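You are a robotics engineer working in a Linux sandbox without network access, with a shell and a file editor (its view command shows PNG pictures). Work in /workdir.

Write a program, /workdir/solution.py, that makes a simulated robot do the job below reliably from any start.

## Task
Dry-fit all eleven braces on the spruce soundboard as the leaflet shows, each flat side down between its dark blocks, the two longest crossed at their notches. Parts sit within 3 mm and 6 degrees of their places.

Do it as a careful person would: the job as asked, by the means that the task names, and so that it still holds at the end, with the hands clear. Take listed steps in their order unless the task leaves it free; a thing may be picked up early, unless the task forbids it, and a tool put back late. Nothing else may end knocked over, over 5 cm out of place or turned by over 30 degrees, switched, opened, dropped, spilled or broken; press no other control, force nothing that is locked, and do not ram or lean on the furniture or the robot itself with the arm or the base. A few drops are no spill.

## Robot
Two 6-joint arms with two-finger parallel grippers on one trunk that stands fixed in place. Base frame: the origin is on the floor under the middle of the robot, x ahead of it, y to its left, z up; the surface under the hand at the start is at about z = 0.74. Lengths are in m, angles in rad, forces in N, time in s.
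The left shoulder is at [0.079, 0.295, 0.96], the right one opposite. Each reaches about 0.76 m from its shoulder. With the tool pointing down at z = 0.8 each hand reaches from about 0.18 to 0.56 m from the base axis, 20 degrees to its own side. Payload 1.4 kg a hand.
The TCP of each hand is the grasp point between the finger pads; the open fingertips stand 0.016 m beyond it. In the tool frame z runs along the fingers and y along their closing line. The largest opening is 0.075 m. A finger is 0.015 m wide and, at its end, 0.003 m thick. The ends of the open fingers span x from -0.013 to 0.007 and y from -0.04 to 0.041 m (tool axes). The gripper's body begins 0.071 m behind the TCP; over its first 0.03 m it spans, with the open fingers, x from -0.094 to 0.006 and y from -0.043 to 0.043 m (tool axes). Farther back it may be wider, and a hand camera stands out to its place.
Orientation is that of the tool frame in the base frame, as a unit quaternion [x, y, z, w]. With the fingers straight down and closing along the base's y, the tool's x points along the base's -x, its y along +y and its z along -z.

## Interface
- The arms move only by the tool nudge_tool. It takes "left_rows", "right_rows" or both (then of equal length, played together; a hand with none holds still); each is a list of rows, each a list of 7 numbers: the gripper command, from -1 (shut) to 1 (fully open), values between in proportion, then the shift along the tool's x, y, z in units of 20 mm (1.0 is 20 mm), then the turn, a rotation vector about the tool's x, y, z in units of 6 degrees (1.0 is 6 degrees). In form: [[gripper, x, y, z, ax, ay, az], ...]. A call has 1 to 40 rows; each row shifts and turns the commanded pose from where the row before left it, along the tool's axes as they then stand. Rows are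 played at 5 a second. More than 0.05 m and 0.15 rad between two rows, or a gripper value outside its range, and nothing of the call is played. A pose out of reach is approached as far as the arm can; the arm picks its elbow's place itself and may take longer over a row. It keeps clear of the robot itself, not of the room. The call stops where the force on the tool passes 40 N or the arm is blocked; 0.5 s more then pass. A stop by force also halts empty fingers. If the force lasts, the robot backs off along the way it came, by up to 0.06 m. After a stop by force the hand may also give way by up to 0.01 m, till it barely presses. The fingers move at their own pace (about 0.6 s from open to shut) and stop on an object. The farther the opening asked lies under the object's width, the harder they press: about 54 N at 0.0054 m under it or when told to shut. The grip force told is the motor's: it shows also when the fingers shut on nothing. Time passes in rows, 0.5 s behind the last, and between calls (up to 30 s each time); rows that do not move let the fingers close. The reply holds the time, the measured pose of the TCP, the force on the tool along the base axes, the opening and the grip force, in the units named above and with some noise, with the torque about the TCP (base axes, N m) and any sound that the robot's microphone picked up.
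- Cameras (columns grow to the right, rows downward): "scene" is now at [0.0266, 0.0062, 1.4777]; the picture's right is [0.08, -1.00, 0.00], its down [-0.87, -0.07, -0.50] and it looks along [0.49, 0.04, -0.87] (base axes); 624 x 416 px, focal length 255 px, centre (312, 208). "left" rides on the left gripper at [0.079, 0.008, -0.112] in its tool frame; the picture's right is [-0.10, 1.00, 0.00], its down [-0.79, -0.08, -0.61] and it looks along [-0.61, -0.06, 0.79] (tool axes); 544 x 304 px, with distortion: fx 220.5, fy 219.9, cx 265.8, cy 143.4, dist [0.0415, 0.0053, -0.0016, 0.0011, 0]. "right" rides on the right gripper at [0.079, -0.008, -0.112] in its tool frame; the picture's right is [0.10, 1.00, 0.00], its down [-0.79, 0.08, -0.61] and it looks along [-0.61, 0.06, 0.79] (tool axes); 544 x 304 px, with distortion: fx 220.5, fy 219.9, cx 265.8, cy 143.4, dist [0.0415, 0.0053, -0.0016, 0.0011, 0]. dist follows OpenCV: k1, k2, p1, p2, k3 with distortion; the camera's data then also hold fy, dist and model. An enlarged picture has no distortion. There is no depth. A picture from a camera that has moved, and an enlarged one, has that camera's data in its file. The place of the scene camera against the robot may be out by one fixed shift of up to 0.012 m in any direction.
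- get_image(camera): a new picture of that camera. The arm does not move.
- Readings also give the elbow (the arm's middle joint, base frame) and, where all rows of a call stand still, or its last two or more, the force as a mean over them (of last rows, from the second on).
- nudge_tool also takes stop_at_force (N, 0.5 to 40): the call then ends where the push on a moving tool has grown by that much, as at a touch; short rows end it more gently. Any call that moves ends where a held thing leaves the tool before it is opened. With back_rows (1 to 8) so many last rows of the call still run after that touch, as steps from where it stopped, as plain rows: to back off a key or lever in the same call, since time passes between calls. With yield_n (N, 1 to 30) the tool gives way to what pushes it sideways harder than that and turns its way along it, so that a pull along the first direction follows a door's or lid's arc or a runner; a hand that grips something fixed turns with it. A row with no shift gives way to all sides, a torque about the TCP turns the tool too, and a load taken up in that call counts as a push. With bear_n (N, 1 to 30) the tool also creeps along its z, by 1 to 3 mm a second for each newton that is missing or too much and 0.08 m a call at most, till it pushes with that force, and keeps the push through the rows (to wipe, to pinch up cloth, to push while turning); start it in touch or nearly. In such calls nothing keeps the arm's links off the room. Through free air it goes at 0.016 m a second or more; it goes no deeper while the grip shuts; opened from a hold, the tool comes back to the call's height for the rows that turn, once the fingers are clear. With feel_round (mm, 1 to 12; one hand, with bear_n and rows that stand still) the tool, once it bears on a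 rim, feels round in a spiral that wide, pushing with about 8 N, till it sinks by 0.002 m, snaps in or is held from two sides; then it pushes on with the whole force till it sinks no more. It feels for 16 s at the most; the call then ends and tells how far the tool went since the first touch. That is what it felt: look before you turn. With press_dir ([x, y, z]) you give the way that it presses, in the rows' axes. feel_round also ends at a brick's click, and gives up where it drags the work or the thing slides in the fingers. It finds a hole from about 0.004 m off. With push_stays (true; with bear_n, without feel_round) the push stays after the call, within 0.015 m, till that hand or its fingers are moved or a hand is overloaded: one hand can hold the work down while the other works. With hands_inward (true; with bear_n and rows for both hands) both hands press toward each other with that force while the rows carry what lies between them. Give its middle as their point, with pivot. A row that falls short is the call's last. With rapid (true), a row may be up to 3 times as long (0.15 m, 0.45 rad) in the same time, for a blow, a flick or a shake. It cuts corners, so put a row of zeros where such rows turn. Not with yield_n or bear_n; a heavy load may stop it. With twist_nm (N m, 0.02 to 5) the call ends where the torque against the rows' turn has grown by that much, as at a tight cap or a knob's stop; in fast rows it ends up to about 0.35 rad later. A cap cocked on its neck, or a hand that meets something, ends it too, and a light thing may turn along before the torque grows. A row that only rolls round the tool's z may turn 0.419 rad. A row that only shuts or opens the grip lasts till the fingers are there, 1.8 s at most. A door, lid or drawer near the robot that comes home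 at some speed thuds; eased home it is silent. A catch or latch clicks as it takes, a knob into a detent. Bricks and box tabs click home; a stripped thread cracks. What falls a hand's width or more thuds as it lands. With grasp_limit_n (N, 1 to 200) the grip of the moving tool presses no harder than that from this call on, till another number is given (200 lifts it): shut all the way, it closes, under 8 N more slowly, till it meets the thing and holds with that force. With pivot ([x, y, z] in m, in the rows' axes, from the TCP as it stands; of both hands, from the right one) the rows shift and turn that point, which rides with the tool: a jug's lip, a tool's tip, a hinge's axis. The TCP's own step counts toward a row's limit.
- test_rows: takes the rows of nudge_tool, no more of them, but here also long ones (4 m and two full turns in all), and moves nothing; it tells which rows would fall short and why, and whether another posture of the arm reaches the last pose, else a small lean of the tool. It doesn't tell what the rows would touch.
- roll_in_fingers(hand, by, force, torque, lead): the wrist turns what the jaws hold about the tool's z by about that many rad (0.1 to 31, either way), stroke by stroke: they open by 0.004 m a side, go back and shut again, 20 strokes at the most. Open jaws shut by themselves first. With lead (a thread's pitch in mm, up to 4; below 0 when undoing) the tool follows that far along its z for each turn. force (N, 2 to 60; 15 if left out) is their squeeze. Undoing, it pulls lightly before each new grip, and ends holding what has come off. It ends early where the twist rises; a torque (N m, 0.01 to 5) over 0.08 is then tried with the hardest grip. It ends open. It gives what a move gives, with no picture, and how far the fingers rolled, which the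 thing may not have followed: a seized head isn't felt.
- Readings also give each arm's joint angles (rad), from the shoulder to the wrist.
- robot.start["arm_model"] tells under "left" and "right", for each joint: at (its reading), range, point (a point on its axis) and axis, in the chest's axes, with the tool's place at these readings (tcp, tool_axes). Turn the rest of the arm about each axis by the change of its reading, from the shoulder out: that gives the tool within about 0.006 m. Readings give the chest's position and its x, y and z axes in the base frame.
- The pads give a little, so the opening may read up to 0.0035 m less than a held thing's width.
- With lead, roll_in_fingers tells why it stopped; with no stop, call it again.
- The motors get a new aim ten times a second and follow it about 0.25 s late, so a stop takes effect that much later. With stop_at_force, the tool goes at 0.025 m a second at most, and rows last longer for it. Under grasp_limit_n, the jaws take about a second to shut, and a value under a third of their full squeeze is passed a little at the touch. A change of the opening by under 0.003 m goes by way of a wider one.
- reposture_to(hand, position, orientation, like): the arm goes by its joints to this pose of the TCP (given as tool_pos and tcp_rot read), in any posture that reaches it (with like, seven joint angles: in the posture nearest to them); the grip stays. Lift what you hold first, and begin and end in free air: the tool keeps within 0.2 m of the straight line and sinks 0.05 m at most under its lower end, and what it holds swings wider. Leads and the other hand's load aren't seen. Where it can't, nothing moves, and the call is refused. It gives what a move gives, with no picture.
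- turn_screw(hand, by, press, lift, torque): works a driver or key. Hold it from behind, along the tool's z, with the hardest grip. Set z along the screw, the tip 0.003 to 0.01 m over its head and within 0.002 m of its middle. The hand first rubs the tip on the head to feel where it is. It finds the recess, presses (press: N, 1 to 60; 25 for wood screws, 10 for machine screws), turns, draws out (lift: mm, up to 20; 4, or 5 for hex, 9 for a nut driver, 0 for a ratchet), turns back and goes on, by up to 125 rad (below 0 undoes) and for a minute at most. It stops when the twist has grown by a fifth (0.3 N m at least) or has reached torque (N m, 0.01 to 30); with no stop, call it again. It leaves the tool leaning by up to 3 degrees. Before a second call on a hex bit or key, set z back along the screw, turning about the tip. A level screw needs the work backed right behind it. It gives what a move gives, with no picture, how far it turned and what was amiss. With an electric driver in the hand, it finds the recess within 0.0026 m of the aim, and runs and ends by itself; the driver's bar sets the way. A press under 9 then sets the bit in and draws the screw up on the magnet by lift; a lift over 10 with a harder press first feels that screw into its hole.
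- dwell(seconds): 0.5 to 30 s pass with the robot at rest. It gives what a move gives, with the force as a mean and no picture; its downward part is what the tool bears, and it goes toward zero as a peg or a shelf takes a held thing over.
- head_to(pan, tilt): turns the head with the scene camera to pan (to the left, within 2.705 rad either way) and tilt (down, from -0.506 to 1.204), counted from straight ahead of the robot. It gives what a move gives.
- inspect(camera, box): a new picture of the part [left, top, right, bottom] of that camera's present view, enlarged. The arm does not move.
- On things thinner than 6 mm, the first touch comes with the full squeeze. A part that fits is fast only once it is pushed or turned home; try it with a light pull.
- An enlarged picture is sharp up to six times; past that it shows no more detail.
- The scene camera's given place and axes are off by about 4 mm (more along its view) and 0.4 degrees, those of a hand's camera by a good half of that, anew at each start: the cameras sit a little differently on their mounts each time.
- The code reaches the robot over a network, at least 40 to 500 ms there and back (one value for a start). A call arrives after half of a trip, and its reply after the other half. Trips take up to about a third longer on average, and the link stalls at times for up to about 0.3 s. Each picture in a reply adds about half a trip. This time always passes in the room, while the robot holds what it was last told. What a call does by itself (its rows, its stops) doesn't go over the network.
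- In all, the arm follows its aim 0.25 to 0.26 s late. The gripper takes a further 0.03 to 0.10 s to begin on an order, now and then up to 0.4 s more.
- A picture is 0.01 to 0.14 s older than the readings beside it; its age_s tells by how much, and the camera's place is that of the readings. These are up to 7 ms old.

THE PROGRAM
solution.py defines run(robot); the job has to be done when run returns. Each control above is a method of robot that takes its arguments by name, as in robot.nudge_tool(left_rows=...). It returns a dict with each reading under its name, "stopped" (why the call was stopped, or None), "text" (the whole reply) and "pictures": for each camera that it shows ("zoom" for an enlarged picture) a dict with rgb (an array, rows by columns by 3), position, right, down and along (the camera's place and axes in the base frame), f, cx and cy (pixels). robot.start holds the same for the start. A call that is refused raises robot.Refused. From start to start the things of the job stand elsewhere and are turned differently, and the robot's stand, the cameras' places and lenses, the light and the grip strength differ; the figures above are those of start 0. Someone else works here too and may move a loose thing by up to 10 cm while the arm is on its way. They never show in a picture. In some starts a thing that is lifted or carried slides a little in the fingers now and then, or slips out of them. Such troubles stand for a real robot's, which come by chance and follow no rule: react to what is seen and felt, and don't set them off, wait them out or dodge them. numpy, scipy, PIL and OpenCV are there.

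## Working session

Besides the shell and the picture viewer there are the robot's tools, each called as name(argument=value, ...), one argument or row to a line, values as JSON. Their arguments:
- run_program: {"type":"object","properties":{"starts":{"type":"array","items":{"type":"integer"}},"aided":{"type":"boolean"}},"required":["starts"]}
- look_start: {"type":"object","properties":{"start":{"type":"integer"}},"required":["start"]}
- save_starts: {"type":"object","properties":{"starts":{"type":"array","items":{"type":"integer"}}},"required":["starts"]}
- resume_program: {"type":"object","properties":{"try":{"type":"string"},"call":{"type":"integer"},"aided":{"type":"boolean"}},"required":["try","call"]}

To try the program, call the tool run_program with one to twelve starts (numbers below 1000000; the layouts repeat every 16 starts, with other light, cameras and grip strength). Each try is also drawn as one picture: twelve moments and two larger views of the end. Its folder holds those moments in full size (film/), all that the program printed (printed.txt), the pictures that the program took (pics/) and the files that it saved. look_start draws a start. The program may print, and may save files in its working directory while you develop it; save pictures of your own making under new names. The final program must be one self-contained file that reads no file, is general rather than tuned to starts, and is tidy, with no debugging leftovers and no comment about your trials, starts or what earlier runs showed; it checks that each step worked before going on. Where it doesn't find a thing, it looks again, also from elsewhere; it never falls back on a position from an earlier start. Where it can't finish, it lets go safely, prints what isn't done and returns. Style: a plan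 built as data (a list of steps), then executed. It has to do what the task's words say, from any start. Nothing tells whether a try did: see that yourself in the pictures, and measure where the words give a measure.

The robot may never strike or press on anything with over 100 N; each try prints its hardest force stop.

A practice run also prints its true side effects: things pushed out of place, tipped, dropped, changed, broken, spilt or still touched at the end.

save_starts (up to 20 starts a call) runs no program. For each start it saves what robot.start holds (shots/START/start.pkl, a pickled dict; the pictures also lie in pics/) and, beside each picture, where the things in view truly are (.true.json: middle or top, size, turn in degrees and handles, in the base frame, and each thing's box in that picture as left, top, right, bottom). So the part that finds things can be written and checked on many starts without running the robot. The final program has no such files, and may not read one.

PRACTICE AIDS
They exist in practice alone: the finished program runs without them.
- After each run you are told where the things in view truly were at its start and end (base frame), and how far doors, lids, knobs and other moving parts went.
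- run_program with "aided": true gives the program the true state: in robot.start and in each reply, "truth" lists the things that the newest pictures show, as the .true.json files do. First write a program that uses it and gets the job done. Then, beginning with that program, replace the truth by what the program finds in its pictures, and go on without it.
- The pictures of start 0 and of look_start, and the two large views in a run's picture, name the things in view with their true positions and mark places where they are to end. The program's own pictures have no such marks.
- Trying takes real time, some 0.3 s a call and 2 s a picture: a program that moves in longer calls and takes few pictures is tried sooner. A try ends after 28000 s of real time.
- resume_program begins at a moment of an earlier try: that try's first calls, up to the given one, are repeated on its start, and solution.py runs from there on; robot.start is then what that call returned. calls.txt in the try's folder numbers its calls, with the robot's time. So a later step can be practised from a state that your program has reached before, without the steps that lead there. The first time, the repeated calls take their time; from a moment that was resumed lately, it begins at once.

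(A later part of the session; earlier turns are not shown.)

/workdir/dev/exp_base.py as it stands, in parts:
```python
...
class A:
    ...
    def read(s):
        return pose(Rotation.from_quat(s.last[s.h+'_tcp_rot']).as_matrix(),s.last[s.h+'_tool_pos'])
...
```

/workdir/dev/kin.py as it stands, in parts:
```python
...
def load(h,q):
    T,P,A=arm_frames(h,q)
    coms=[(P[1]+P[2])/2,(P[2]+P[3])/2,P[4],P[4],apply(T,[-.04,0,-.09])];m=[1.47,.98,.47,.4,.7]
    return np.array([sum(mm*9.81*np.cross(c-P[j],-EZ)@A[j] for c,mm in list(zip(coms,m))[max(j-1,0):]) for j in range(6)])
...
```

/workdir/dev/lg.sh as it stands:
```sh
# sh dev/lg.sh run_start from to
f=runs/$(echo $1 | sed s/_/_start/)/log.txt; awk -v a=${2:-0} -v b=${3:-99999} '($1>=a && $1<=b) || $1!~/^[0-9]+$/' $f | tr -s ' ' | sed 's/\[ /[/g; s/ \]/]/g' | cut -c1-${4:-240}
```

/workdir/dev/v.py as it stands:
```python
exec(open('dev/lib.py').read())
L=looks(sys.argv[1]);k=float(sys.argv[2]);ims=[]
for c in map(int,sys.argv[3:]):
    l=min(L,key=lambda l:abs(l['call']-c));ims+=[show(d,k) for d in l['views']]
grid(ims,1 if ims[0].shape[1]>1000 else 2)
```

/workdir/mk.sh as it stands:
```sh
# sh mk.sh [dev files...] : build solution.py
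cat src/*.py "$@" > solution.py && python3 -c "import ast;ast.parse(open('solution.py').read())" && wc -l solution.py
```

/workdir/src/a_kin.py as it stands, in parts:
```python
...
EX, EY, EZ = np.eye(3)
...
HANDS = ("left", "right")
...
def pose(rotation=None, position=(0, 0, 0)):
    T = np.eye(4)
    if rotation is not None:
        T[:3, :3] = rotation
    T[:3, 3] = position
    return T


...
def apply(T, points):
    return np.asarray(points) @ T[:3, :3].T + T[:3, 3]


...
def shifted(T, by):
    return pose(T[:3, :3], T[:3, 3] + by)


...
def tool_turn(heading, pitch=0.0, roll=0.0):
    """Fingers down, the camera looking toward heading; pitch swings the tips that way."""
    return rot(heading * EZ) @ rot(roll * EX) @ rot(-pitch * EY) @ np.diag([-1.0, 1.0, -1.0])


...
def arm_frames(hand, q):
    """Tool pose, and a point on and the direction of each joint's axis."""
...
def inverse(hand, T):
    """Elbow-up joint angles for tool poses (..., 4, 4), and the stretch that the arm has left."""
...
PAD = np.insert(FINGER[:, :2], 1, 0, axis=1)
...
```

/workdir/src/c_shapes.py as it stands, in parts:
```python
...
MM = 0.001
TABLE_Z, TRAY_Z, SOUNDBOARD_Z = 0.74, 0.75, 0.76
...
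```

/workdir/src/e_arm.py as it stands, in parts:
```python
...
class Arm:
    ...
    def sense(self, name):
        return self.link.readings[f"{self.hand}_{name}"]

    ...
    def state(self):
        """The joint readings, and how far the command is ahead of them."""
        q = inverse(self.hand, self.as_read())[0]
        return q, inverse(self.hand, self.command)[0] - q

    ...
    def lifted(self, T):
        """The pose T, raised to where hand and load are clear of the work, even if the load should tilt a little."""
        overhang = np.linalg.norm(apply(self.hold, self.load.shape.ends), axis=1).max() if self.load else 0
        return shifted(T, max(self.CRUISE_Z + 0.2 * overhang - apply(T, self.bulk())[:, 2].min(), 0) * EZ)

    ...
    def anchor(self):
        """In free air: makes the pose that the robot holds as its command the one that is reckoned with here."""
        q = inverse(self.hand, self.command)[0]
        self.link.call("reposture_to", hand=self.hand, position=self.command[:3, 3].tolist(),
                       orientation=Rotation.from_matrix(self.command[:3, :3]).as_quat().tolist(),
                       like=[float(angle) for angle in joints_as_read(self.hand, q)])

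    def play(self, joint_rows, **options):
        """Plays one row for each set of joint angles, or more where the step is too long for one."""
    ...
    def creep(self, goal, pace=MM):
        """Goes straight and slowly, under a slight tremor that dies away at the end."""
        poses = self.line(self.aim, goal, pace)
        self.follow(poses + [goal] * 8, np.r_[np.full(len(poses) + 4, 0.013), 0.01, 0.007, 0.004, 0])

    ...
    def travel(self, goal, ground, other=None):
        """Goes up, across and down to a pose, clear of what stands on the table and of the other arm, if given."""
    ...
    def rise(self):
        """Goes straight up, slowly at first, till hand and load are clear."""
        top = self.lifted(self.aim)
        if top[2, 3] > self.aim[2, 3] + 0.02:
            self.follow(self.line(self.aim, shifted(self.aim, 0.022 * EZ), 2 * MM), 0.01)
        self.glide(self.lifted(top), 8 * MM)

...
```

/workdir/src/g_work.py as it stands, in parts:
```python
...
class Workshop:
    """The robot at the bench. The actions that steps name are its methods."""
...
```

```bash
cd /workdir && for d in runs/012* runs/013* runs/008*; do echo $d $(tail -1 $d/printed.txt | cut -c1-80) $(stat -c %y $d/film.png | cut -c12-19) $(stat -c %y $d/calls.txt | cut -c12-19); done; sh dev/lg.sh 015_0 480 1300 150 | grep -E "==|SETBACK|NOTDOWN|UNSURE|SLID|SEAT|TEXT|MOVED"
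```

```text
runs/012_start0 end 328.9 real 219 cpu 17 00:00:00 00:00:00
runs/012_start12 end 1459.9 real 1050 cpu 80 00:00:00 00:00:00
runs/012_start17 end 1234.6 real 872 cpu 64 00:00:00 00:00:00
runs/012_start3 end 481.2 real 361 cpu 31 00:00:00 00:00:00
runs/012_start5 end 1540.2 real 1040 cpu 87 00:00:00 00:00:00
runs/012_start7 end 1911.1 real 1373 cpu 120 00:00:00 00:00:00
runs/013_start0 00:00:00 00:00:00
runs/013_start3 00:00:00 00:00:00
runs/013_start5 00:00:00 00:00:00
runs/013_start7 the left arm did not get there: it fell short 00:00:00 00:00:00
runs/008_start0 00:00:00 00:00:00
runs/008_start1 00:00:00 00:00:00
runs/008_start2 00:00:00 00:00:00
runs/008_start3 00:00:00 00:00:00
runs/008_start4 00:00:00 00:00:00
runs/008_start5 00:00:00 00:00:00
runs/008_start6 00:00:00 00:00:00
runs/008_start7 00:00:00 00:00:00
 512 1086 examine 96%463,95%195,94%377 66/66 186/198 240/284 0.77 SEAT [-0.3 -0.2 -0.7 1.1 0.2] roll -2 drift [-0.3 0.2 -0.4] TRUE d[5 -6 1] t0(2)
 523 1099 == PICK flat neck graft R+13/-27 q0 roll0 c0.5 [317.6 -342. 750.1]
 534 1138 == HANDOVER L-40/48 q0 roll0 c0.0 [394.2 23.9 803.]
 546 1184 == PUT [455. 360. 750.]
 550 1191 SLID [-0.8 -0.6 -3. -0.4 -1.1 -0.]
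 567 1221 == PICK flat neck graft L-3/0 q0 roll0 c0.0 [456.6 359.7 750.]
 583 1268 == INSERT
 615 1322 examine 93%306,94%249,91%609 97/101 137/138 121/128 0.82 SEAT [0.3 -0.3 0.3 -0.3 0.5] roll -2 drift [-0.1 0.2 0.] TRUE d[6 -6 1] t0(2)
 625 1330 == PICK thick shoulder bar L+0/0 q0 roll0 c0.1 [465.2 402.2 750.1]
 642 1374 == INSERT
 668 1419 examine 92%280,94%309,90%143 203/203 126/172 199/202 0.74 SEAT [0.1 -0.5 -0.4 0.2 0.9] roll 2 drift [0.5 0.4 -0.2] TRUE d[5 -7 1] t0(2)
 679 1432 == PICK long tone bar R+0/0 q0 roll0 c0.1 [431. -430. 740.]
 691 1468 == INSERT
 721 1526 examine 97%374,95%157,92%430 0/0 159/160 170/171 0.91 SEAT [0.4 0.9 0.3 -0.4 0.4] roll 1 drift [-0. 0.1 -0.3] TRUE d[5 -6 1] t0(1)
 731 1536 == PICK medium tone bar R-12/27 q0 roll0 c0.3 [596. -287.9 745.7]
 750 1586 == INSERT
 754 1594 SLID [-0.3 -0.1 -2.3 -0.1 -1.5 0.]
 775 1636 examine 94%314,95%482,87%431 49/51 148/152 127/144 0.83 SEAT [0.5 0.6 0.2 -0.2 0.1] roll 0 drift [0.5 0. -0.1] TRUE d[5 -7 0] t0(0)
 785 1647 == PICK short tone bar L+0/37 q0 roll0 c0.4 [362.5 521.9 745.8]
 800 1689 == INSERT
 828 1751 examine 80%208,88%101,92%94 0/0 98/119 92/106 0.73 SEAT [0.4 -0.6 -0.8 0.1 -0.1] roll -1 drift [0.3 -0.1 -0.1] TRUE d[5 -7 1] t0(1)
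 839 1763 == PICK long finger brace L+0/0 q0 roll0 c0.0 [305.8 464.7 750.1]
 853 1806 == INSERT
 872 1844 NOTDOWN
 902 1898 examine 85%203,94%198,92%494 0/0 56/73 58/61 0.75 SEAT [-0.3 0.2 -0.1 -0.5 0.5] roll -1 drift [-0.4 -0.1 -0.4] TRUE d[5 -6 0] t0(1)
 912 1906 == PICK long finger brace L+0/0 q0 roll0 c0.0 [407.7 455.6 750.]
 923 1944 == INSERT
 945 1985 NOTDOWN
 967 2024 NOTDOWN
 999 2079 examine 89%212,92%94,86%395 0/0 76/76 57/59 0.79 SEAT [0.7 -0.1 -0.7 -0.3 0.1] roll -1 drift [1.2 0.3 -0.1] TRUE d[5 -6 0] t0(1)
1010 2093 == PICK short finger brace R+4/14 q0 roll0 c0.1 [300.7 -293.8 750.]
1025 2138 == INSERT
1049 2188 examine 87%181,95%280,89%186 38/40 44/46 36/42 0.76 SEAT [-0.6 -0.1 0.4 -0.2 0.3] roll -1 drift [-0.1 -0. -0.8] TRUE d[6 -6 0] t0(2)
1060 2204 == PICK short finger brace L+0/0 q0 roll0 c0.0 [298.6 417.1 750.1]
1074 2245 == INSERT
1094 2283 NOTDOWN
1115 2321 NOTDOWN
1137 2360 NOTDOWN
1139 2366 SETBACK the short finger brace does not go down between its blocks
1154 2385 == PUT [260. 40. 740.]
1177 2438 == PICK short finger brace L+4/-0 q0 roll0 c0.1 [259.9 40.2 740.]
1184 2461 TEXT nudge_tool left hand out of reach, approached as far as the arm can: row 2 (row 2: the arm would meet the robot's body; short by 0.009 
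1184 2461 SETBACK a pose was out of the left arm's reach
1198 2474 == PICK short finger brace R-4/0 q0 roll0 c0.1 [259.8 40.1 740.3]
1200 2486 TEXT nudge_tool right hand out of reach, approached as far as the arm can: row 31 (row 31: the arm would meet the robot's body; short by 0.0
1200 2486 SETBACK a pose was out of the right arm's reach
1214 2498 == PICK short finger brace R+4/0 q0 roll0 c0.1 [259.8 40.1 740.3]
1228 2540 == INSERT
1253 2589 examine 89%223,95%71,90%251 0/0 41/41 33/38 0.77 SEAT [0. -0.1 -0.4 0.6 -0.5] roll 2 drift [-0.2 0.1 -0.7] TRUE d[5 -6 0] t0(2)
```

```bash
cd /workdir && cat > dev/t12.py <<'E'
exec(open('dev/lib.py').read())
for run in ('015_start0','015_start7'):
  D=[]
  with open('runs/%s/leads.pkl'%run,'rb') as f:
    try:
        while 1: D.append(pickle.load(f))
    except EOFError: pass
  for hand in HANDS:
    L,Tq=[],[]
    for h,q,lead,F,M in D:
        if h!=hand: continue
        T,P,A=arm_frames(h,q);tau=(np.cross(A,T[:3,3]-P)@F+A@M);L.append(lead);Tq.append(-tau)
    L,Tq=np.array(L),np.array(Tq)
    print(run,hand,len(L))
    for j in range(6):
        k,c=np.polyfit(L[:,j],Tq[:,j],1);print('  J%d k=%.1f c=%.3f r=%.2f  lead mean %.1f sd %.1f  tau sd %.3f'%(j+1,k,c,np.corrcoef(L[:,j],Tq[:,j])[0,1],L[:,j].mean()*1e3,L[:,j].std()*1e3,Tq[:,j].std()))
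E
python3 dev/t12.py; sh dev/lg.sh 012_7 100 190 150 | head -40;  sh dev/lg.sh 012_3 100 290 150 | head -40
```

```text
015_start0 left 68
  J1 k=4.3 c=0.031 r=0.02  lead mean -0.1 sd 1.3  tau sd 0.252
  J2 k=62.2 c=-0.244 r=0.51  lead mean 4.4 sd 3.7  tau sd 0.448
  J3 k=3.3 c=-0.136 r=0.03  lead mean -1.1 sd 4.6  tau sd 0.533
  J4 k=5.9 c=-0.123 r=0.10  lead mean -3.3 sd 6.3  tau sd 0.372
  J5 k=-4.3 c=0.023 r=-0.10  lead mean 0.4 sd 2.5  tau sd 0.106
  J6 k=3.8 c=-0.014 r=0.11  lead mean 0.5 sd 2.1  tau sd 0.070
015_start0 right 84
  J1 k=-10.2 c=-0.027 r=-0.05  lead mean 0.1 sd 1.2  tau sd 0.252
  J2 k=55.9 c=-0.179 r=0.39  lead mean 3.9 sd 4.6  tau sd 0.650
  J3 k=22.9 c=-0.168 r=0.20  lead mean 0.6 sd 6.5  tau sd 0.748
  J4 k=6.6 c=-0.167 r=0.08  lead mean -3.4 sd 7.2  tau sd 0.562
  J5 k=7.7 c=-0.010 r=0.20  lead mean -0.2 sd 2.1  tau sd 0.083
  J6 k=-0.9 c=-0.006 r=-0.02  lead mean -0.3 sd 1.8  tau sd 0.100
015_start7 left 30
  J1 k=40.9 c=0.000 r=0.26  lead mean 0.2 sd 1.5  tau sd 0.240
  J2 k=23.1 c=-0.119 r=0.23  lead mean 3.1 sd 3.9  tau sd 0.390
  J3 k=37.0 c=-0.187 r=0.30  lead mean -2.5 sd 3.0  tau sd 0.377
  J4 k=1.4 c=-0.157 r=0.03  lead mean -2.6 sd 3.7  tau sd 0.193
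  J5 k=-4.4 c=0.029 r=-0.10  lead mean 0.1 sd 2.4  tau sd 0.109
  J6 k=-0.6 c=-0.027 r=-0.03  lead mean -0.7 sd 2.0  tau sd 0.039
015_start7 right 1
  J1 k=426.6 c=0.132 r=nan  lead mean 0.3 sd 0.0  tau sd 0.000
  J2 k=27.8 c=0.246 r=nan  lead mean 8.9 sd 0.0  tau sd 0.000
  J3 k=-18.3 c=0.164 r=nan  lead mean -9.0 sd 0.0  tau sd 0.000
  J4 k=4.2 c=0.023 r=nan  lead mean 5.5 sd 0.0  tau sd 0.000
  J5 k=-21.3 c=0.025 r=nan  lead mean -1.2 sd 0.0  tau sd 0.000
  J6 k=-3.2 c=-0.006 r=nan  lead mean 1.9 sd 0.0  tau sd 0.000
 107 279 survey X.......... board [0. -0. 0.] missing []
 107 279 == PICK short cross brace R-119/27 q0 roll0 c1.7 [479.8 -222.3 750.1]
 112 303 examine 269/270 76/78 282/290 0.86 0.84 0.80 moved [-0.9 -0.1 -0.1 -0.4 0.6] roll -0 drift [0.2 -0.7 0.5] TRUE d[-2 3] z750-766(750-766) t0
 116 322 close: off [-0.9 1.4 -2.3 -0.3 0.7 -2.5] gap 7.0 of 8.0 F 25.8
 117 324 == HANDOVER L+76/44 q0 roll0 c0.0 [480.8 60.8 803.1]
 120 329 inhand 64/70 187/220 0.65 0.73 slid [1.5 -0.7 -1.1 -0. -0.1] ends [0.1 -2.6 -2.7 4.1 5.3] TRUE d[-4 4] z805-826(807-825) t14
 124 352 close: off [1.5 -1.2 -0.2 1.3 3.8 -4.7] gap 7.2 of 8.0 F 44.6
 129 368 == INSERT
 132 371 inhand 32/53 197/201 0.37 0.81 slid [1.9 0.2 -0.2 -1.2 0.5] ends [2.8 1. -0.4 43.2 44.2] TRUE d[-4 3] z802-820(803-820) t1
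 133 376 settle ends [3. 2.9 2. 18.9 21.8] F [0.0, 0.9, 0.2]
 135 376 inhand 39/53 195/204 0.40 0.74 slid [0.1 -0.1 0.1 0. 0.1] ends [2.9 1.6 1.7 19.6 22.3] TRUE d[-4 4] z778-798(780-798) t1
 136 384 creep ends [-0.8 1. 1.3 0.4 0.6] F [-4.1, 1.4, 4.0]
 138 384 inhand 37/47 179/189 0.46 0.74 slid [-0.5 -0. -0.2 0.3 -0.1] ends [-1.2 -0.2 -0.2 1.3 0.4] TRUE d[-4 3] z760-777(760-777) t0
 145 398 examine 186/197 217/270 203/264 0.76 0.67 0.71 moved [-0.5 -0.1 -0.2 0.4 -0.2] roll -0 drift [-0.1 -0.2 -0.] SEAT [-0.5 -0.1 -0.2 0.4 -0.2] T
 156 411 survey XX......... board [0. -0. -0.] missing []
 156 411 == PICK flat neck graft R-3/27 q0 roll0 c0.6 [554.7 -441.5 740.3]
 161 433 examine 115/120 0/128 136/138 0.86 0.00 0.92 moved [-0.1 0.2 0.4 -0. 0.4] roll 1 drift [1.1 -0.2 0.8] TRUE d[-2 3] z740-749(740-750) t0
 165 456 close: off [-2.2 -1.5 -0.8 5.4 1.7 -6.3] gap 14.0 of 15.0 F 22.7
 166 458 == PUT [335. 80. 740.]
 167 463 TEXT nudge_tool stopped in row 23 (right hand): the held thing left the tool; the commanded pose is now the measured one
 167 463 SETBACK the right arm did not get there: stopped in row 23 (right hand): the held thing left the tool; the commanded pose is now the measured
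 177 472 survey XX......... board [-0.9 6.1 -3.7] missing []
 177 472 == PICK flat neck graft R-3/0 q0 roll0 c0.0 [487.9 -215.2 750.4]
 182 492 examine 109/109 140/142 129/135 0.84 0.92 0.90 moved [-0.2 0.7 0.1 0.9 -0.] roll -1 drift [0. -0.1 0.6] TRUE d[-4 3] z750-759(750-760) t0
 186 511 close: off [0.7 -0.4 0.1 -0.8 1.3 3.4] gap 14.2 of 15.0 F 22.8
 187 513 == PUT [335. 80. 740.]
 190 517 inhand 60/65 35/35 0.68 0.56 slid [-0.4 0.8 0.6 -0.2 -0.1] ends [-0.4 -4.4 -5.5 63.5 65.5] TRUE d[-4 2] z803-813(803-814) t1
 100 252 inhand 43/53 213/229 0.38 0.70 slid [-0. -0. 0. 0. -0.1] ends [-2.3 0.6 1. 22.1 17.7] TRUE d[7 1] z777-797(778-796) t1
 101 258 creep ends [0.4 -2.2 -3.4 0.9 3.] F [0.2, 0.2, 1.2]
 103 258 inhand 44/47 199/209 0.48 0.82 slid [-0.3 -0.3 0.3 -0.3 0.5] ends [0.3 -0.6 -0.2 0.5 3.] TRUE d[7 0] z760-778(761-779) t0
 110 268 examine 186/193 292/301 262/309 0.80 0.74 0.78 moved [0.4 -0.7 -0.9 -0.1 0.3] roll -2 drift [-0.1 -0.1 -0.] SEAT [0.4 -0.7 -0.9 -0.1 0.3] TRU
 120 278 survey X.......... board [0. -0. 0.] missing []
 120 278 == PICK short cross brace R-42/14 q0 roll0 c0.7 [556.3 -238.8 749.9]
 125 300 examine 269/269 159/161 286/287 0.88 0.83 0.87 moved [0.6 -0.1 -0.3 0.4 1.4] roll -0 drift [-0.4 -0.5 -0.3] TRUE d[6 1] z750-766(751-767) t0
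 129 320 close: off [1. 1.2 -0.8 -1.1 3.4 -4.5] gap 7.0 of 8.0 F 35.6
 130 322 == HANDOVER L+127/48 q0 roll0 c0.0 [562.4 -28.3 803.2]
 133 327 inhand 44/66 171/183 0.47 0.76 slid [0. 0.7 0.5 -0.1 -0.3] ends [-1.7 7. 7.1 -10.8 -8.] TRUE d[7 1] z788-809(790-809) t11
 137 346 close: off [1.2 0.6 -1.3 -1.4 2.5 -3.6] gap 7.0 of 8.0 F 35.4
 142 361 == INSERT
 145 363 inhand 8/9 255/271 0.29 0.84 slid [1.8 0.8 0.4 -1. -0.1] ends [2.4 4.6 2.2 30.8 35.3] TRUE d[6 1] z788-810(791-811) t1
 146 367 settle ends [2.6 -0.4 -0.2 21.4 24.] F [0.4, -0.5, 0.5]
 148 367 inhand 8/9 255/272 0.29 0.84 slid [-0.1 -0.1 0.1 0. -0.1] ends [2.3 1.6 1.8 21.5 23.7] TRUE d[7 1] z779-798(781-799) t1
 149 374 creep ends [-3.6 3.1 1.1 8.5 3.3] F [0.0, -0.9, 1.4]
 151 374 inhand 5/7 264/272 0.30 0.84 slid [-3.2 -1.7 -0. 2.3 -0.1] ends [-6.2 -0.9 -0.9 12.3 4.4] TRUE d[9 0] z763-791(764-786) t2
 152 378 creep ends [-3.7 1.6 -1. 15. 2.9] F [0.3, -0.1, 2.1]
 154 378 inhand 1/2 262/270 0.25 0.85 slid [-0.1 -0.8 0. 0.7 -0.] ends [-4.5 1.7 -0.2 14.7 2.7] TRUE d[10 0] z761-793(763-787) t3
 155 382 creep ends [-1.4 3.4 0.6 14. 1.8] F [0.0, -1.7, -1.1]
 157 382 inhand 0/1 264/271 0.27 0.85 slid [0.1 -0.9 0.1 0.8 -0.] ends [-1.1 1.9 -0.1 15.9 1.9] TRUE d[9 -1] z760-794(762-788) t4
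 158 385 creep ends [-1.4 3.6 0.1 15.9 2.1] F [1.3, -2.0, -1.4]
 160 385 inhand 0/1 265/272 0.28 0.85 slid [0.2 -0. 0.1 0.2 -0.] ends [-1. 2.9 -0. 15.7 1.9] TRUE d[9 0] z760-794(762-788) t3
 161 388 creep ends [-0.8 5.1 -0. 15.8 2.2] F [3.5, -0.8, -1.1]
 163 388 inhand 1/1 266/271 0.27 0.86 slid [0.1 0. 0. 0.1 0.] ends [-0.9 5.5 0. 15.7 2.2] TRUE d[9 0] z760-794(762-788) t4
 164 390 creep ends [-0.9 5.1 -0. 15.2 2.1] F [1.5, -1.7, 0.0]
 171 402 examine 239/252 264/280 260/286 0.76 0.75 0.77 moved [1.9 3.7 2.7 5. 4.5] roll 12 drift [-0.2 0.9 1.] SEAT [1.9 3.7 2.7 5. 4.5] TRUE d[6 2] z
 171 402 SETBACK the short cross brace is not down between its blocks
 182 414 survey X.......... board [-0. 0. -0.1] missing []
 182 414 == PICK short cross brace L-0/37 q0 roll0 c0.4 [578.6 38.1 764.8]
 188 431 examine 265/280 172/192 216/289 0.84 0.76 0.69 moved [-0. 0.2 -0.1 -0.3 -0.5] roll 3 drift [0. 0.2 0.7] SEAT [0.8 4. 2.5 4.8 4.] TRUE d[7 1] 
 192 450 close: off [-1.9 1.8 -2.7 -1.2 -6.3 -2.4] gap 7.0 of 8.0 F 23.1
 193 452 == INSERT
 196 454 inhand 58/76 220/253 0.50 0.81 slid [1. 0. 0.4 0. 0.1] ends [4.2 -0.3 1.9 27.1 33.5] TRUE d[7 1] z786-809(787-808) t2
 197 459 settle ends [1.1 0.4 0.8 21.2 23.2] F [0.3, 0.4, -0.4]
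 199 459 inhand 51/76 201/239 0.45 0.79 slid [0.1 0.1 -0.1 0. -0.1] ends [1.7 0.2 0.5 21.4 23.1] TRUE d[7 1] z780-799(781-799) t0
 200 466 creep ends [-9.1 1.1 -0.6 17.2 5.9] F [-2.7, 0.3, 2.7]
 202 466 inhand 54/72 203/224 0.48 0.79 slid [0.2 0.3 -0.1 -1.4 1.4] ends [-9.2 0.4 -1.2 17.3 8.2] TRUE d[7 0] z768-792(768-790) t1
 203 470 SETBACK the left arm did not get there: it fell short
 203 470 creep ends [-8.1 -2.1 -4.3 22.5 2.3] F [-0.1, 0.1, 2.4]/workdir/dev/t12.py:16: RankWarning: Polyfit may be poorly conditioned
  k,c=np.polyfit(L[:,j],Tq[:,j],1);print('  J%d k=%.1f c=%.3f r=%.2f  lead mean %.1f sd %.1f  tau sd %.3f'%(j+1,k,c,np.corrcoef(L[:,j],Tq[:,j])[0,1],L[:,j].mean()*1e3,L[:,j].std()*1e3,Tq[:,j].std()))
numpy/lib/_function_base_impl.py:3057: RuntimeWarning: Degrees of freedom <= 0 for slice
  c = cov(x, y, rowvar, dtype=dtype)
numpy/lib/_function_base_impl.py:2914: RuntimeWarning: divide by zero encountered in divide
  c *= np.true_divide(1, fact)
numpy/lib/_function_base_impl.py:2914: RuntimeWarning: invalid value encountered in multiply
  c *= np.true_divide(1, fact)
/workdir/dev/t12.py:16: RankWarning: Polyfit may be poorly conditioned
  k,c=np.polyfit(L[:,j],Tq[:,j],1);print('  J%d k=%.1f c=%.3f r=%.2f  lead mean %.1f sd %.1f  tau sd %.3f'%(j+1,k,c,np.corrcoef(L[:,j],Tq[:,j])[0,1],L[:,j].mean()*1e3,L[:,j].std()*1e3,Tq[:,j].std()))
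/workdir/dev/t12.py:16: RankWarning: Polyfit may be poorly conditioned
  k,c=np.polyfit(L[:,j],Tq[:,j],1);print('  J%d k=%.1f c=%.3f r=%.2f  lead mean %.1f sd %.1f  tau sd %.3f'%(j+1,k,c,np.corrcoef(L[:,j],Tq[:,j])[0,1],L[:,j].mean()*1e3,L[:,j].std()*1e3,Tq[:,j].std()))
/workdir/dev/t12.py:16: RankWarning: Polyfit may be poorly conditioned
  k,c=np.polyfit(L[:,j],Tq[:,j],1);print('  J%d k=%.1f c=%.3f r=%.2f  lead mean %.1f sd %.1f  tau sd %.3f'%(j+1,k,c,np.corrcoef(L[:,j],Tq[:,j])[0,1],L[:,j].mean()*1e3,L[:,j].std()*1e3,Tq[:,j].std()))
/workdir/dev/t12.py:16: RankWarning: Polyfit may be poorly conditioned
  k,c=np.polyfit(L[:,j],Tq[:,j],1);print('  J%d k=%.1f c=%.3f r=%.2f  lead mean %.1f sd %.1f  tau sd %.3f'%(j+1,k,c,np.corrcoef(L[:,j],Tq[:,j])[0,1],L[:,j].mean()*1e3,L[:,j].std()*1e3,Tq[:,j].std()))
/workdir/dev/t12.py:16: RankWarning: Polyfit may be poorly conditioned
  k,c=np.polyfit(L[:,j],Tq[:,j],1);print('  J%d k=%.1f c=%.3f r=%.2f  lead mean %.1f sd %.1f  tau sd %.3f'%(j+1,k,c,np.corrcoef(L[:,j],Tq[:,j])[0,1],L[:,j].mean()*1e3,L[:,j].std()*1e3,Tq[:,j].std()))
```

```bash
cd /workdir && cat > dev/x2.py <<'E'

import pickle
def run(robot):
    w = Workshop(robot); arm = w.arms['right']; arm.anchor(); arm.opening = 0.0; D = []
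    for at, heading, pitch in (((0.53, -0.48), -0.3, 0.0), ((0.58, -0.52), -0.3, 0.75), ((0.33, -0.50), 0.4, 0.3)):
        T = pose(tool_turn(heading, pitch), (*at, TABLE_Z)); T = shifted(T, (TABLE_Z - apply(T, PAD)[:, 2].min()) * EZ)
        arm.travel(arm.lifted(T), w.bench.ground)
        for d in ((0, 0, 15), (0, 0, 0), (0, 0, -8), (0, 0, -16), (0, 0, -24), (4, 0, -24), (-4, 0, -24), (0, 4, -24), (0, -4, -24), (0, 0, -16), (0, 0, -8), (0, 0, 15)):
            arm.creep(shifted(T, np.array(d) * MM), 2 * MM)
            arm.play([inverse('right', arm.command)[0]] * 10)
            D.append((d, *arm.state(), arm.sense('ft_force'), arm.sense('ft_torque'), (arm.T - T)[:3, 3]))
        arm.rise()
    pickle.dump(D, open('x2.pkl', 'wb'))
E
sh mk.sh dev/x2.py
```

```text
2225 solution.py
```

run_program(
  starts=[0],
  aided=true,
)

```text
start 0: the program ran to its end; ended at 274 s after 82 calls; force stops 0; side effects: none; picture: runs/016_start0/film.png
truly, at the start (base frame, m): long cross brace middle [0.404, 0.364, 0.758], turned -5.0 degrees; thick shoulder bar middle [0.46, 0.407, 0.758], turned -5.0 degrees; short finger brace middle [0.294, 0.422, 0.756], turned -5.0 degrees; short tone bar middle [0.357, 0.528, 0.752], turned 84.0 degrees; long finger brace middle [0.403, 0.461, 0.756], turned -5.0 degrees; long finger brace middle [0.301, 0.47, 0.756], turned -5.0 degrees; short cross brace middle [0.387, -0.232, 0.758], turned -163.0 degrees; long tone bar middle [0.425, -0.423, 0.747], turned 152.0 degrees; short finger brace middle [0.295, -0.287, 0.756], turned 0.0 degrees; medium tone bar middle [0.59, -0.282, 0.753], turned 120.0 degrees; flat neck graft middle [0.312, -0.335, 0.754], turned 0.0 degrees; spruce soundboard middle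 [0.405, 0.05, 0.752], turned -90.0 degrees; grey brace board middle [0.408, 0.412, 0.747], turned -95.0 degrees; black brace board middle [0.4, -0.287, 0.747], turned -90.0 degrees; bracing leaflet middle [0.697, 0.024, 0.873], turned -91.0 degrees
truly, at the end (base frame, m): long cross brace middle [0.404, 0.364, 0.758], turned -5.0 degrees; thick shoulder bar middle [0.46, 0.407, 0.758], turned -5.0 degrees; short finger brace middle [0.294, 0.422, 0.756], turned -5.0 degrees; short tone bar middle [0.357, 0.528, 0.752], turned 84.0 degrees; long finger brace middle [0.403, 0.461, 0.756], turned -5.0 degrees; long finger brace middle [0.301, 0.47, 0.756], turned -5.0 degrees; short cross brace middle [0.387, -0.232, 0.758], turned -163.0 degrees; long tone bar middle [0.425, -0.423, 0.747], turned 152.0 degrees; short finger brace middle [0.295, -0.287, 0.756], turned 0.0 degrees; medium tone bar middle [0.59, -0.282, 0.753], turned 120.0 degrees; flat neck graft middle [0.312, -0.335, 0.754], turned 0.0 degrees; black brace board middle [0.4, -0.287, 0.747], turned -90.0 degrees; spruce soundboard middle [0.405, 0.05, 0.752], turned -90.0 degrees; blue patch lead middle [0.538, -0.7, 0.743]; grey brace board middle [0.408, 0.412, 0.747], turned -95.0 degrees; blue jack plug middle [0.659, -0.677, 0.747], turned 90.0 degrees
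```

```bash
cd /workdir && rm -rf runs/*/pics; cat > dev/t12.py <<'E'
exec(open('dev/lib.py').read())
np.set_printoptions(precision=1)
D=pickle.load(open('runs/016_start0/x2.pkl','rb'));L,Tq=[],[]
for d,q,lead,F,M,e in D:
    T,P,A=arm_frames('right',q);tau=(np.cross(A,T[:3,3]-P)@F+A@M);L.append(lead);Tq.append(-tau)
    print(d,e*1e3,lead*1e3,F,-tau)
L,Tq=np.array(L),np.array(Tq)
for j in range(6):
    k,c=np.polyfit(L[:,j],Tq[:,j],1);print('  J%d k=%.1f c=%.3f r=%.2f'%(j+1,k,c,np.corrcoef(L[:,j],Tq[:,j])[0,1]))
E
python3 dev/t12.py | tr -s ' '
```

```text
(0, 0, 15) [-19.5 7.5 4.2] [ 0.6 -18.1 -4.1 -6.5 -2.7 0.7] [2.1, -0.3, 0.1] [-0.2 0.5 0.5 0.5 -0.1 0. ]
(0, 0, 0) [-10.3 4.3 2.8] [ 0.2 5.8 3.5 0.8 -2.8 1.1] [2.5, -1.1, 1.8] [ 0.1 1.4 1. 0.5 0. -0. ]
(0, 0, -8) [-8.8 3. 2.6] [ 0.1 27.6 -10.2 1.8 1.4 3.1] [-2.4, 0.6, 2.4] [ 0.2 0.7 -0. -0.6 0. 0. ]
(0, 0, -16) [-9.1 1.7 1.8] [ 1.6 39.5 -6.7 -11.6 1. 2. ] [-0.9, 0.8, 4.7] [-0.2 2. 0.7 -0.4 -0.1 0.1]
(0, 0, -24) [-9.2 1.5 1.5] [ 1.2 60.3 -18.6 -20. 2.9 0.1] [1.9, -0.8, 7.1] [ 0. 3.7 1.9 0.2 0. -0. ]
(4, 0, -24) [-8.2 2.7 1.6] [ 0.5 51.3 0. -29.2 6. 0.8] [-1.2, 0.9, 6.9] [-0.2 3. 1.1 -0.6 -0.1 0. ]
(-4, 0, -24) [-9.5 2.4 1.5] [ -1. 70.8 -40.7 -8.5 2.9 2.2] [-3.6, 1.5, 7.1] [-0.1 2.5 0.5 -1.2 0. 0. ]
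(0, 4, -24) [-8.9 2.1 1.4] [ 3.9 49.3 2.6 -31.8 6.4 -2.7] [-1.9, -0.7, 6.8] [ 0.6 2.9 1.1 -0.6 0.3 -0.1]
(0, -4, -24) [-8.9 2.2 1.7] [ -3.7 51.5 0. -31.8 3.2 2.9] [1.7, 0.1, 8.3] [-0.4 4.2 2.1 -0. -0.1 -0. ]
(0, 0, -16) [-8.1 3.1 2.1] [ -0.8 45.3 -16.5 -5.2 3.5 2. ] [2.1, -1.3, 6.0] [ 0.2 3.3 1.8 0.3 0.1 -0. ]
(0, 0, -8) [-8.7 2.6 2.5] [ -0.1 35.8 -26.9 12.8 3.9 1.3] [-2.7, 1.0, 2.2] [ 0. 0.5 -0.2 -0.8 0. 0. ]
(0, 0, 15) [-19.7 6.4 5.2] [ 1.2 1.3 -41. 13.5 -0.2 2.4] [0.1, -0.1, 0.0] [-0. -0. -0. -0. -0. -0.]
(0, 0, 15) [-0.1 -0.4 17.4] [ 0.9 6.4 -4.5 1.5 -2.3 1.1] [-1.0, 0.1, -0.3] [ 0.2 -0.4 -0.4 -0.2 0. 0. ]
(0, 0, 0) [ 4.4 0.1 7. ] [-1.6 9.3 2.5 5. -1. 0.1] [-3.0, 0.5, 1.5] [ 0.4 0.2 -0.5 -0.4 0.1 -0. ]
(0, 0, -8) [ 5.7 -2.5 6.2] [-0.2 22.8 4.4 -0.9 0.8 1.2] [-3.9, 1.2, 4.1] [ 0.3 1.5 -0. -0.2 0. 0. ]
(0, 0, -16) [ 7.8 -1.5 5.8] [-1.5 39.7 0.5 -3.4 -0.4 4. ] [-6.3, 1.9, 8.1] [ 0.4 3.1 0.4 -0.2 0. 0. ]
(0, 0, -24) [ 7.6 -2.6 4.9] [ 0.1 55.3 7.1 -30.8 -4.3 3.5] [-8.9, 3.8, 12.2] [-0. 4.8 0.7 -0.3 -0.2 0. ]
(4, 0, -24) [12.8 -6.7 5. ] [ 2.3 51.3 6.5 -13.4 -0.6 1.2] [-4.9, 1.7, 9.8] [ 0.2 4.3 1.4 0.2 -0. 0. ]
(-4, 0, -24) [12.1 -6.8 5.4] [-0.8 39.9 12.5 21.3 2.4 4. ] [-3.4, 0.8, 7.0] [ 0.3 3.2 1.2 0.3 0. -0. ]
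(0, 4, -24) [12. -7.2 5.3] [ 4.9 45.4 3.3 21.4 2.3 0. ] [-4.1, 1.2, 7.7] [ 0.3 3.4 1.1 0.3 0. -0. ]
(0, -4, -24) [12.5 -7.4 5.1] [-0.7 47.8 8.3 -2.5 -6. 3.2] [-7.0, 3.1, 8.6] [-0. 3.3 0.3 -0.3 -0.1 0.1]
(0, 0, -16) [12.7 -7.3 5.9] [ 2.4 26. 10.4 26.5 -5.2 2.9] [-2.8, 0.5, 5.2] [ 0.3 2.4 0.8 0.2 0. -0. ]
(0, 0, -8) [11.8 -6.5 6.6] [ 0.9 10.8 9.8 37.1 1.5 3.1] [0.9, 0.4, 2.1] [-0.4 1.3 1. 0.4 -0.1 0. ]
(0, 0, 15) [-2.2 1.6 7.9] [ -0.6 -12.5 1.2 -2.5 0.3 -0.2] [0.7, -0.9, 0.2] [ 0.3 0.3 0.4 0.2 0.1 -0. ]
(0, 0, 15) [-0.4 0.4 16. ] [-0.6 3.4 -0.4 -4. 1.6 1.7] [-0.2, 0.2, -0.2] [ 0. -0.1 -0.2 -0.1 -0. 0.1]
(0, 0, 0) [ 0.3 -0.7 4. ] [ 0.2 11.4 1.1 -7.7 1.3 3.7] [-0.4, 0.6, 2.1] [-0.1 0.5 0.1 -0.1 -0. 0.1]
(0, 0, -8) [ 0.3 -0.7 3.6] [ 0.6 35.2 3.5 -32.3 -0.2 5.6] [-1.0, 1.5, 9.5] [-0.2 2.6 1. -0.3 -0.1 0.1]
(0, 0, -16) [ 1.5 0.6 3. ] [ -3.6 52.5 17.3 -70.2 4.2 15. ] [-3.3, 1.7, 15.7] [ 0.2 4.2 1.3 -0.7 0. 0.1]
(0, 0, -24) [ 0.6 -0.8 2.3] [ 0.2 73.4 24.5 -101.2 1.7 19.3] [-3.3, 2.1, 22.7] [ 0.1 6.3 2.3 -0.8 -0. 0.2]
(4, 0, -24) [ 0.9 -0.6 2.2] [ 3.5 74.8 20. -106.7 2.1 23.2] [-3.2, 1.3, 22.5] [ 0.3 6.4 2.6 -0.7 0.1 0.2]
(-4, 0, -24) [ 0.2 -0.8 2.4] [ -2.1 73.1 24.5 -89.4 -1.8 19. ] [-4.2, 3.8, 21.2] [-0.2 5.5 1.4 -1.1 -0.1 0.2]
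(0, 4, -24) [ 0.4 -0.6 2.3] [ 7.7 73.4 23.8 -91.8 -1.1 17. ] [-4.2, 1.4, 21.5] [ 0.5 5.9 2.1 -0.8 0.1 0.1]
(0, -4, -24) [ 0.7 -1. 2.4] [ -1.6 73.6 22.4 -106.2 -7.4 22.8] [-3.4, 2.6, 21.6] [ 0. 5.9 2. -0.9 -0. 0.2]
(0, 0, -16) [ 0.5 -0.8 2.8] [ 3.3 52.4 15.8 -66.8 -7.7 17.1] [-3.7, 0.9, 15.3] [ 0.5 4.1 1.3 -0.7 0.2 0.2]
(0, 0, -8) [ 1. 0.3 3.4] [ 1. 31.6 9. -38.1 -6.7 11.2] [-2.3, 0.6, 9.3] [ 0.3 2.5 0.8 -0.4 0.1 0.1]
(0, 0, 15) [-2.1 0.3 12.8] [ 2.4 -6.6 0.3 -3. -2.7 -2. ] [0.0, 0.0, -0.1] [-0. -0. -0. -0. 0. -0.]
 J1 k=45.6 c=0.084 r=0.40
 J2 k=67.9 c=0.186 r=0.90
 J3 k=23.8 c=0.826 r=0.46
 J4 k=7.9 c=-0.096 r=0.65
 J5 k=3.7 c=0.010 r=0.14
 J6 k=9.0 c=-0.005 r=0.90
```

```bash
cd /workdir && python3 dev/v.py 015_0 1 116 213 && cp dev/a.png /tmp/a1.png && python3 dev/v.py 015_7 1 110 186 && cp dev/a.png /tmp/a2.png
```

```text
(no output)
```

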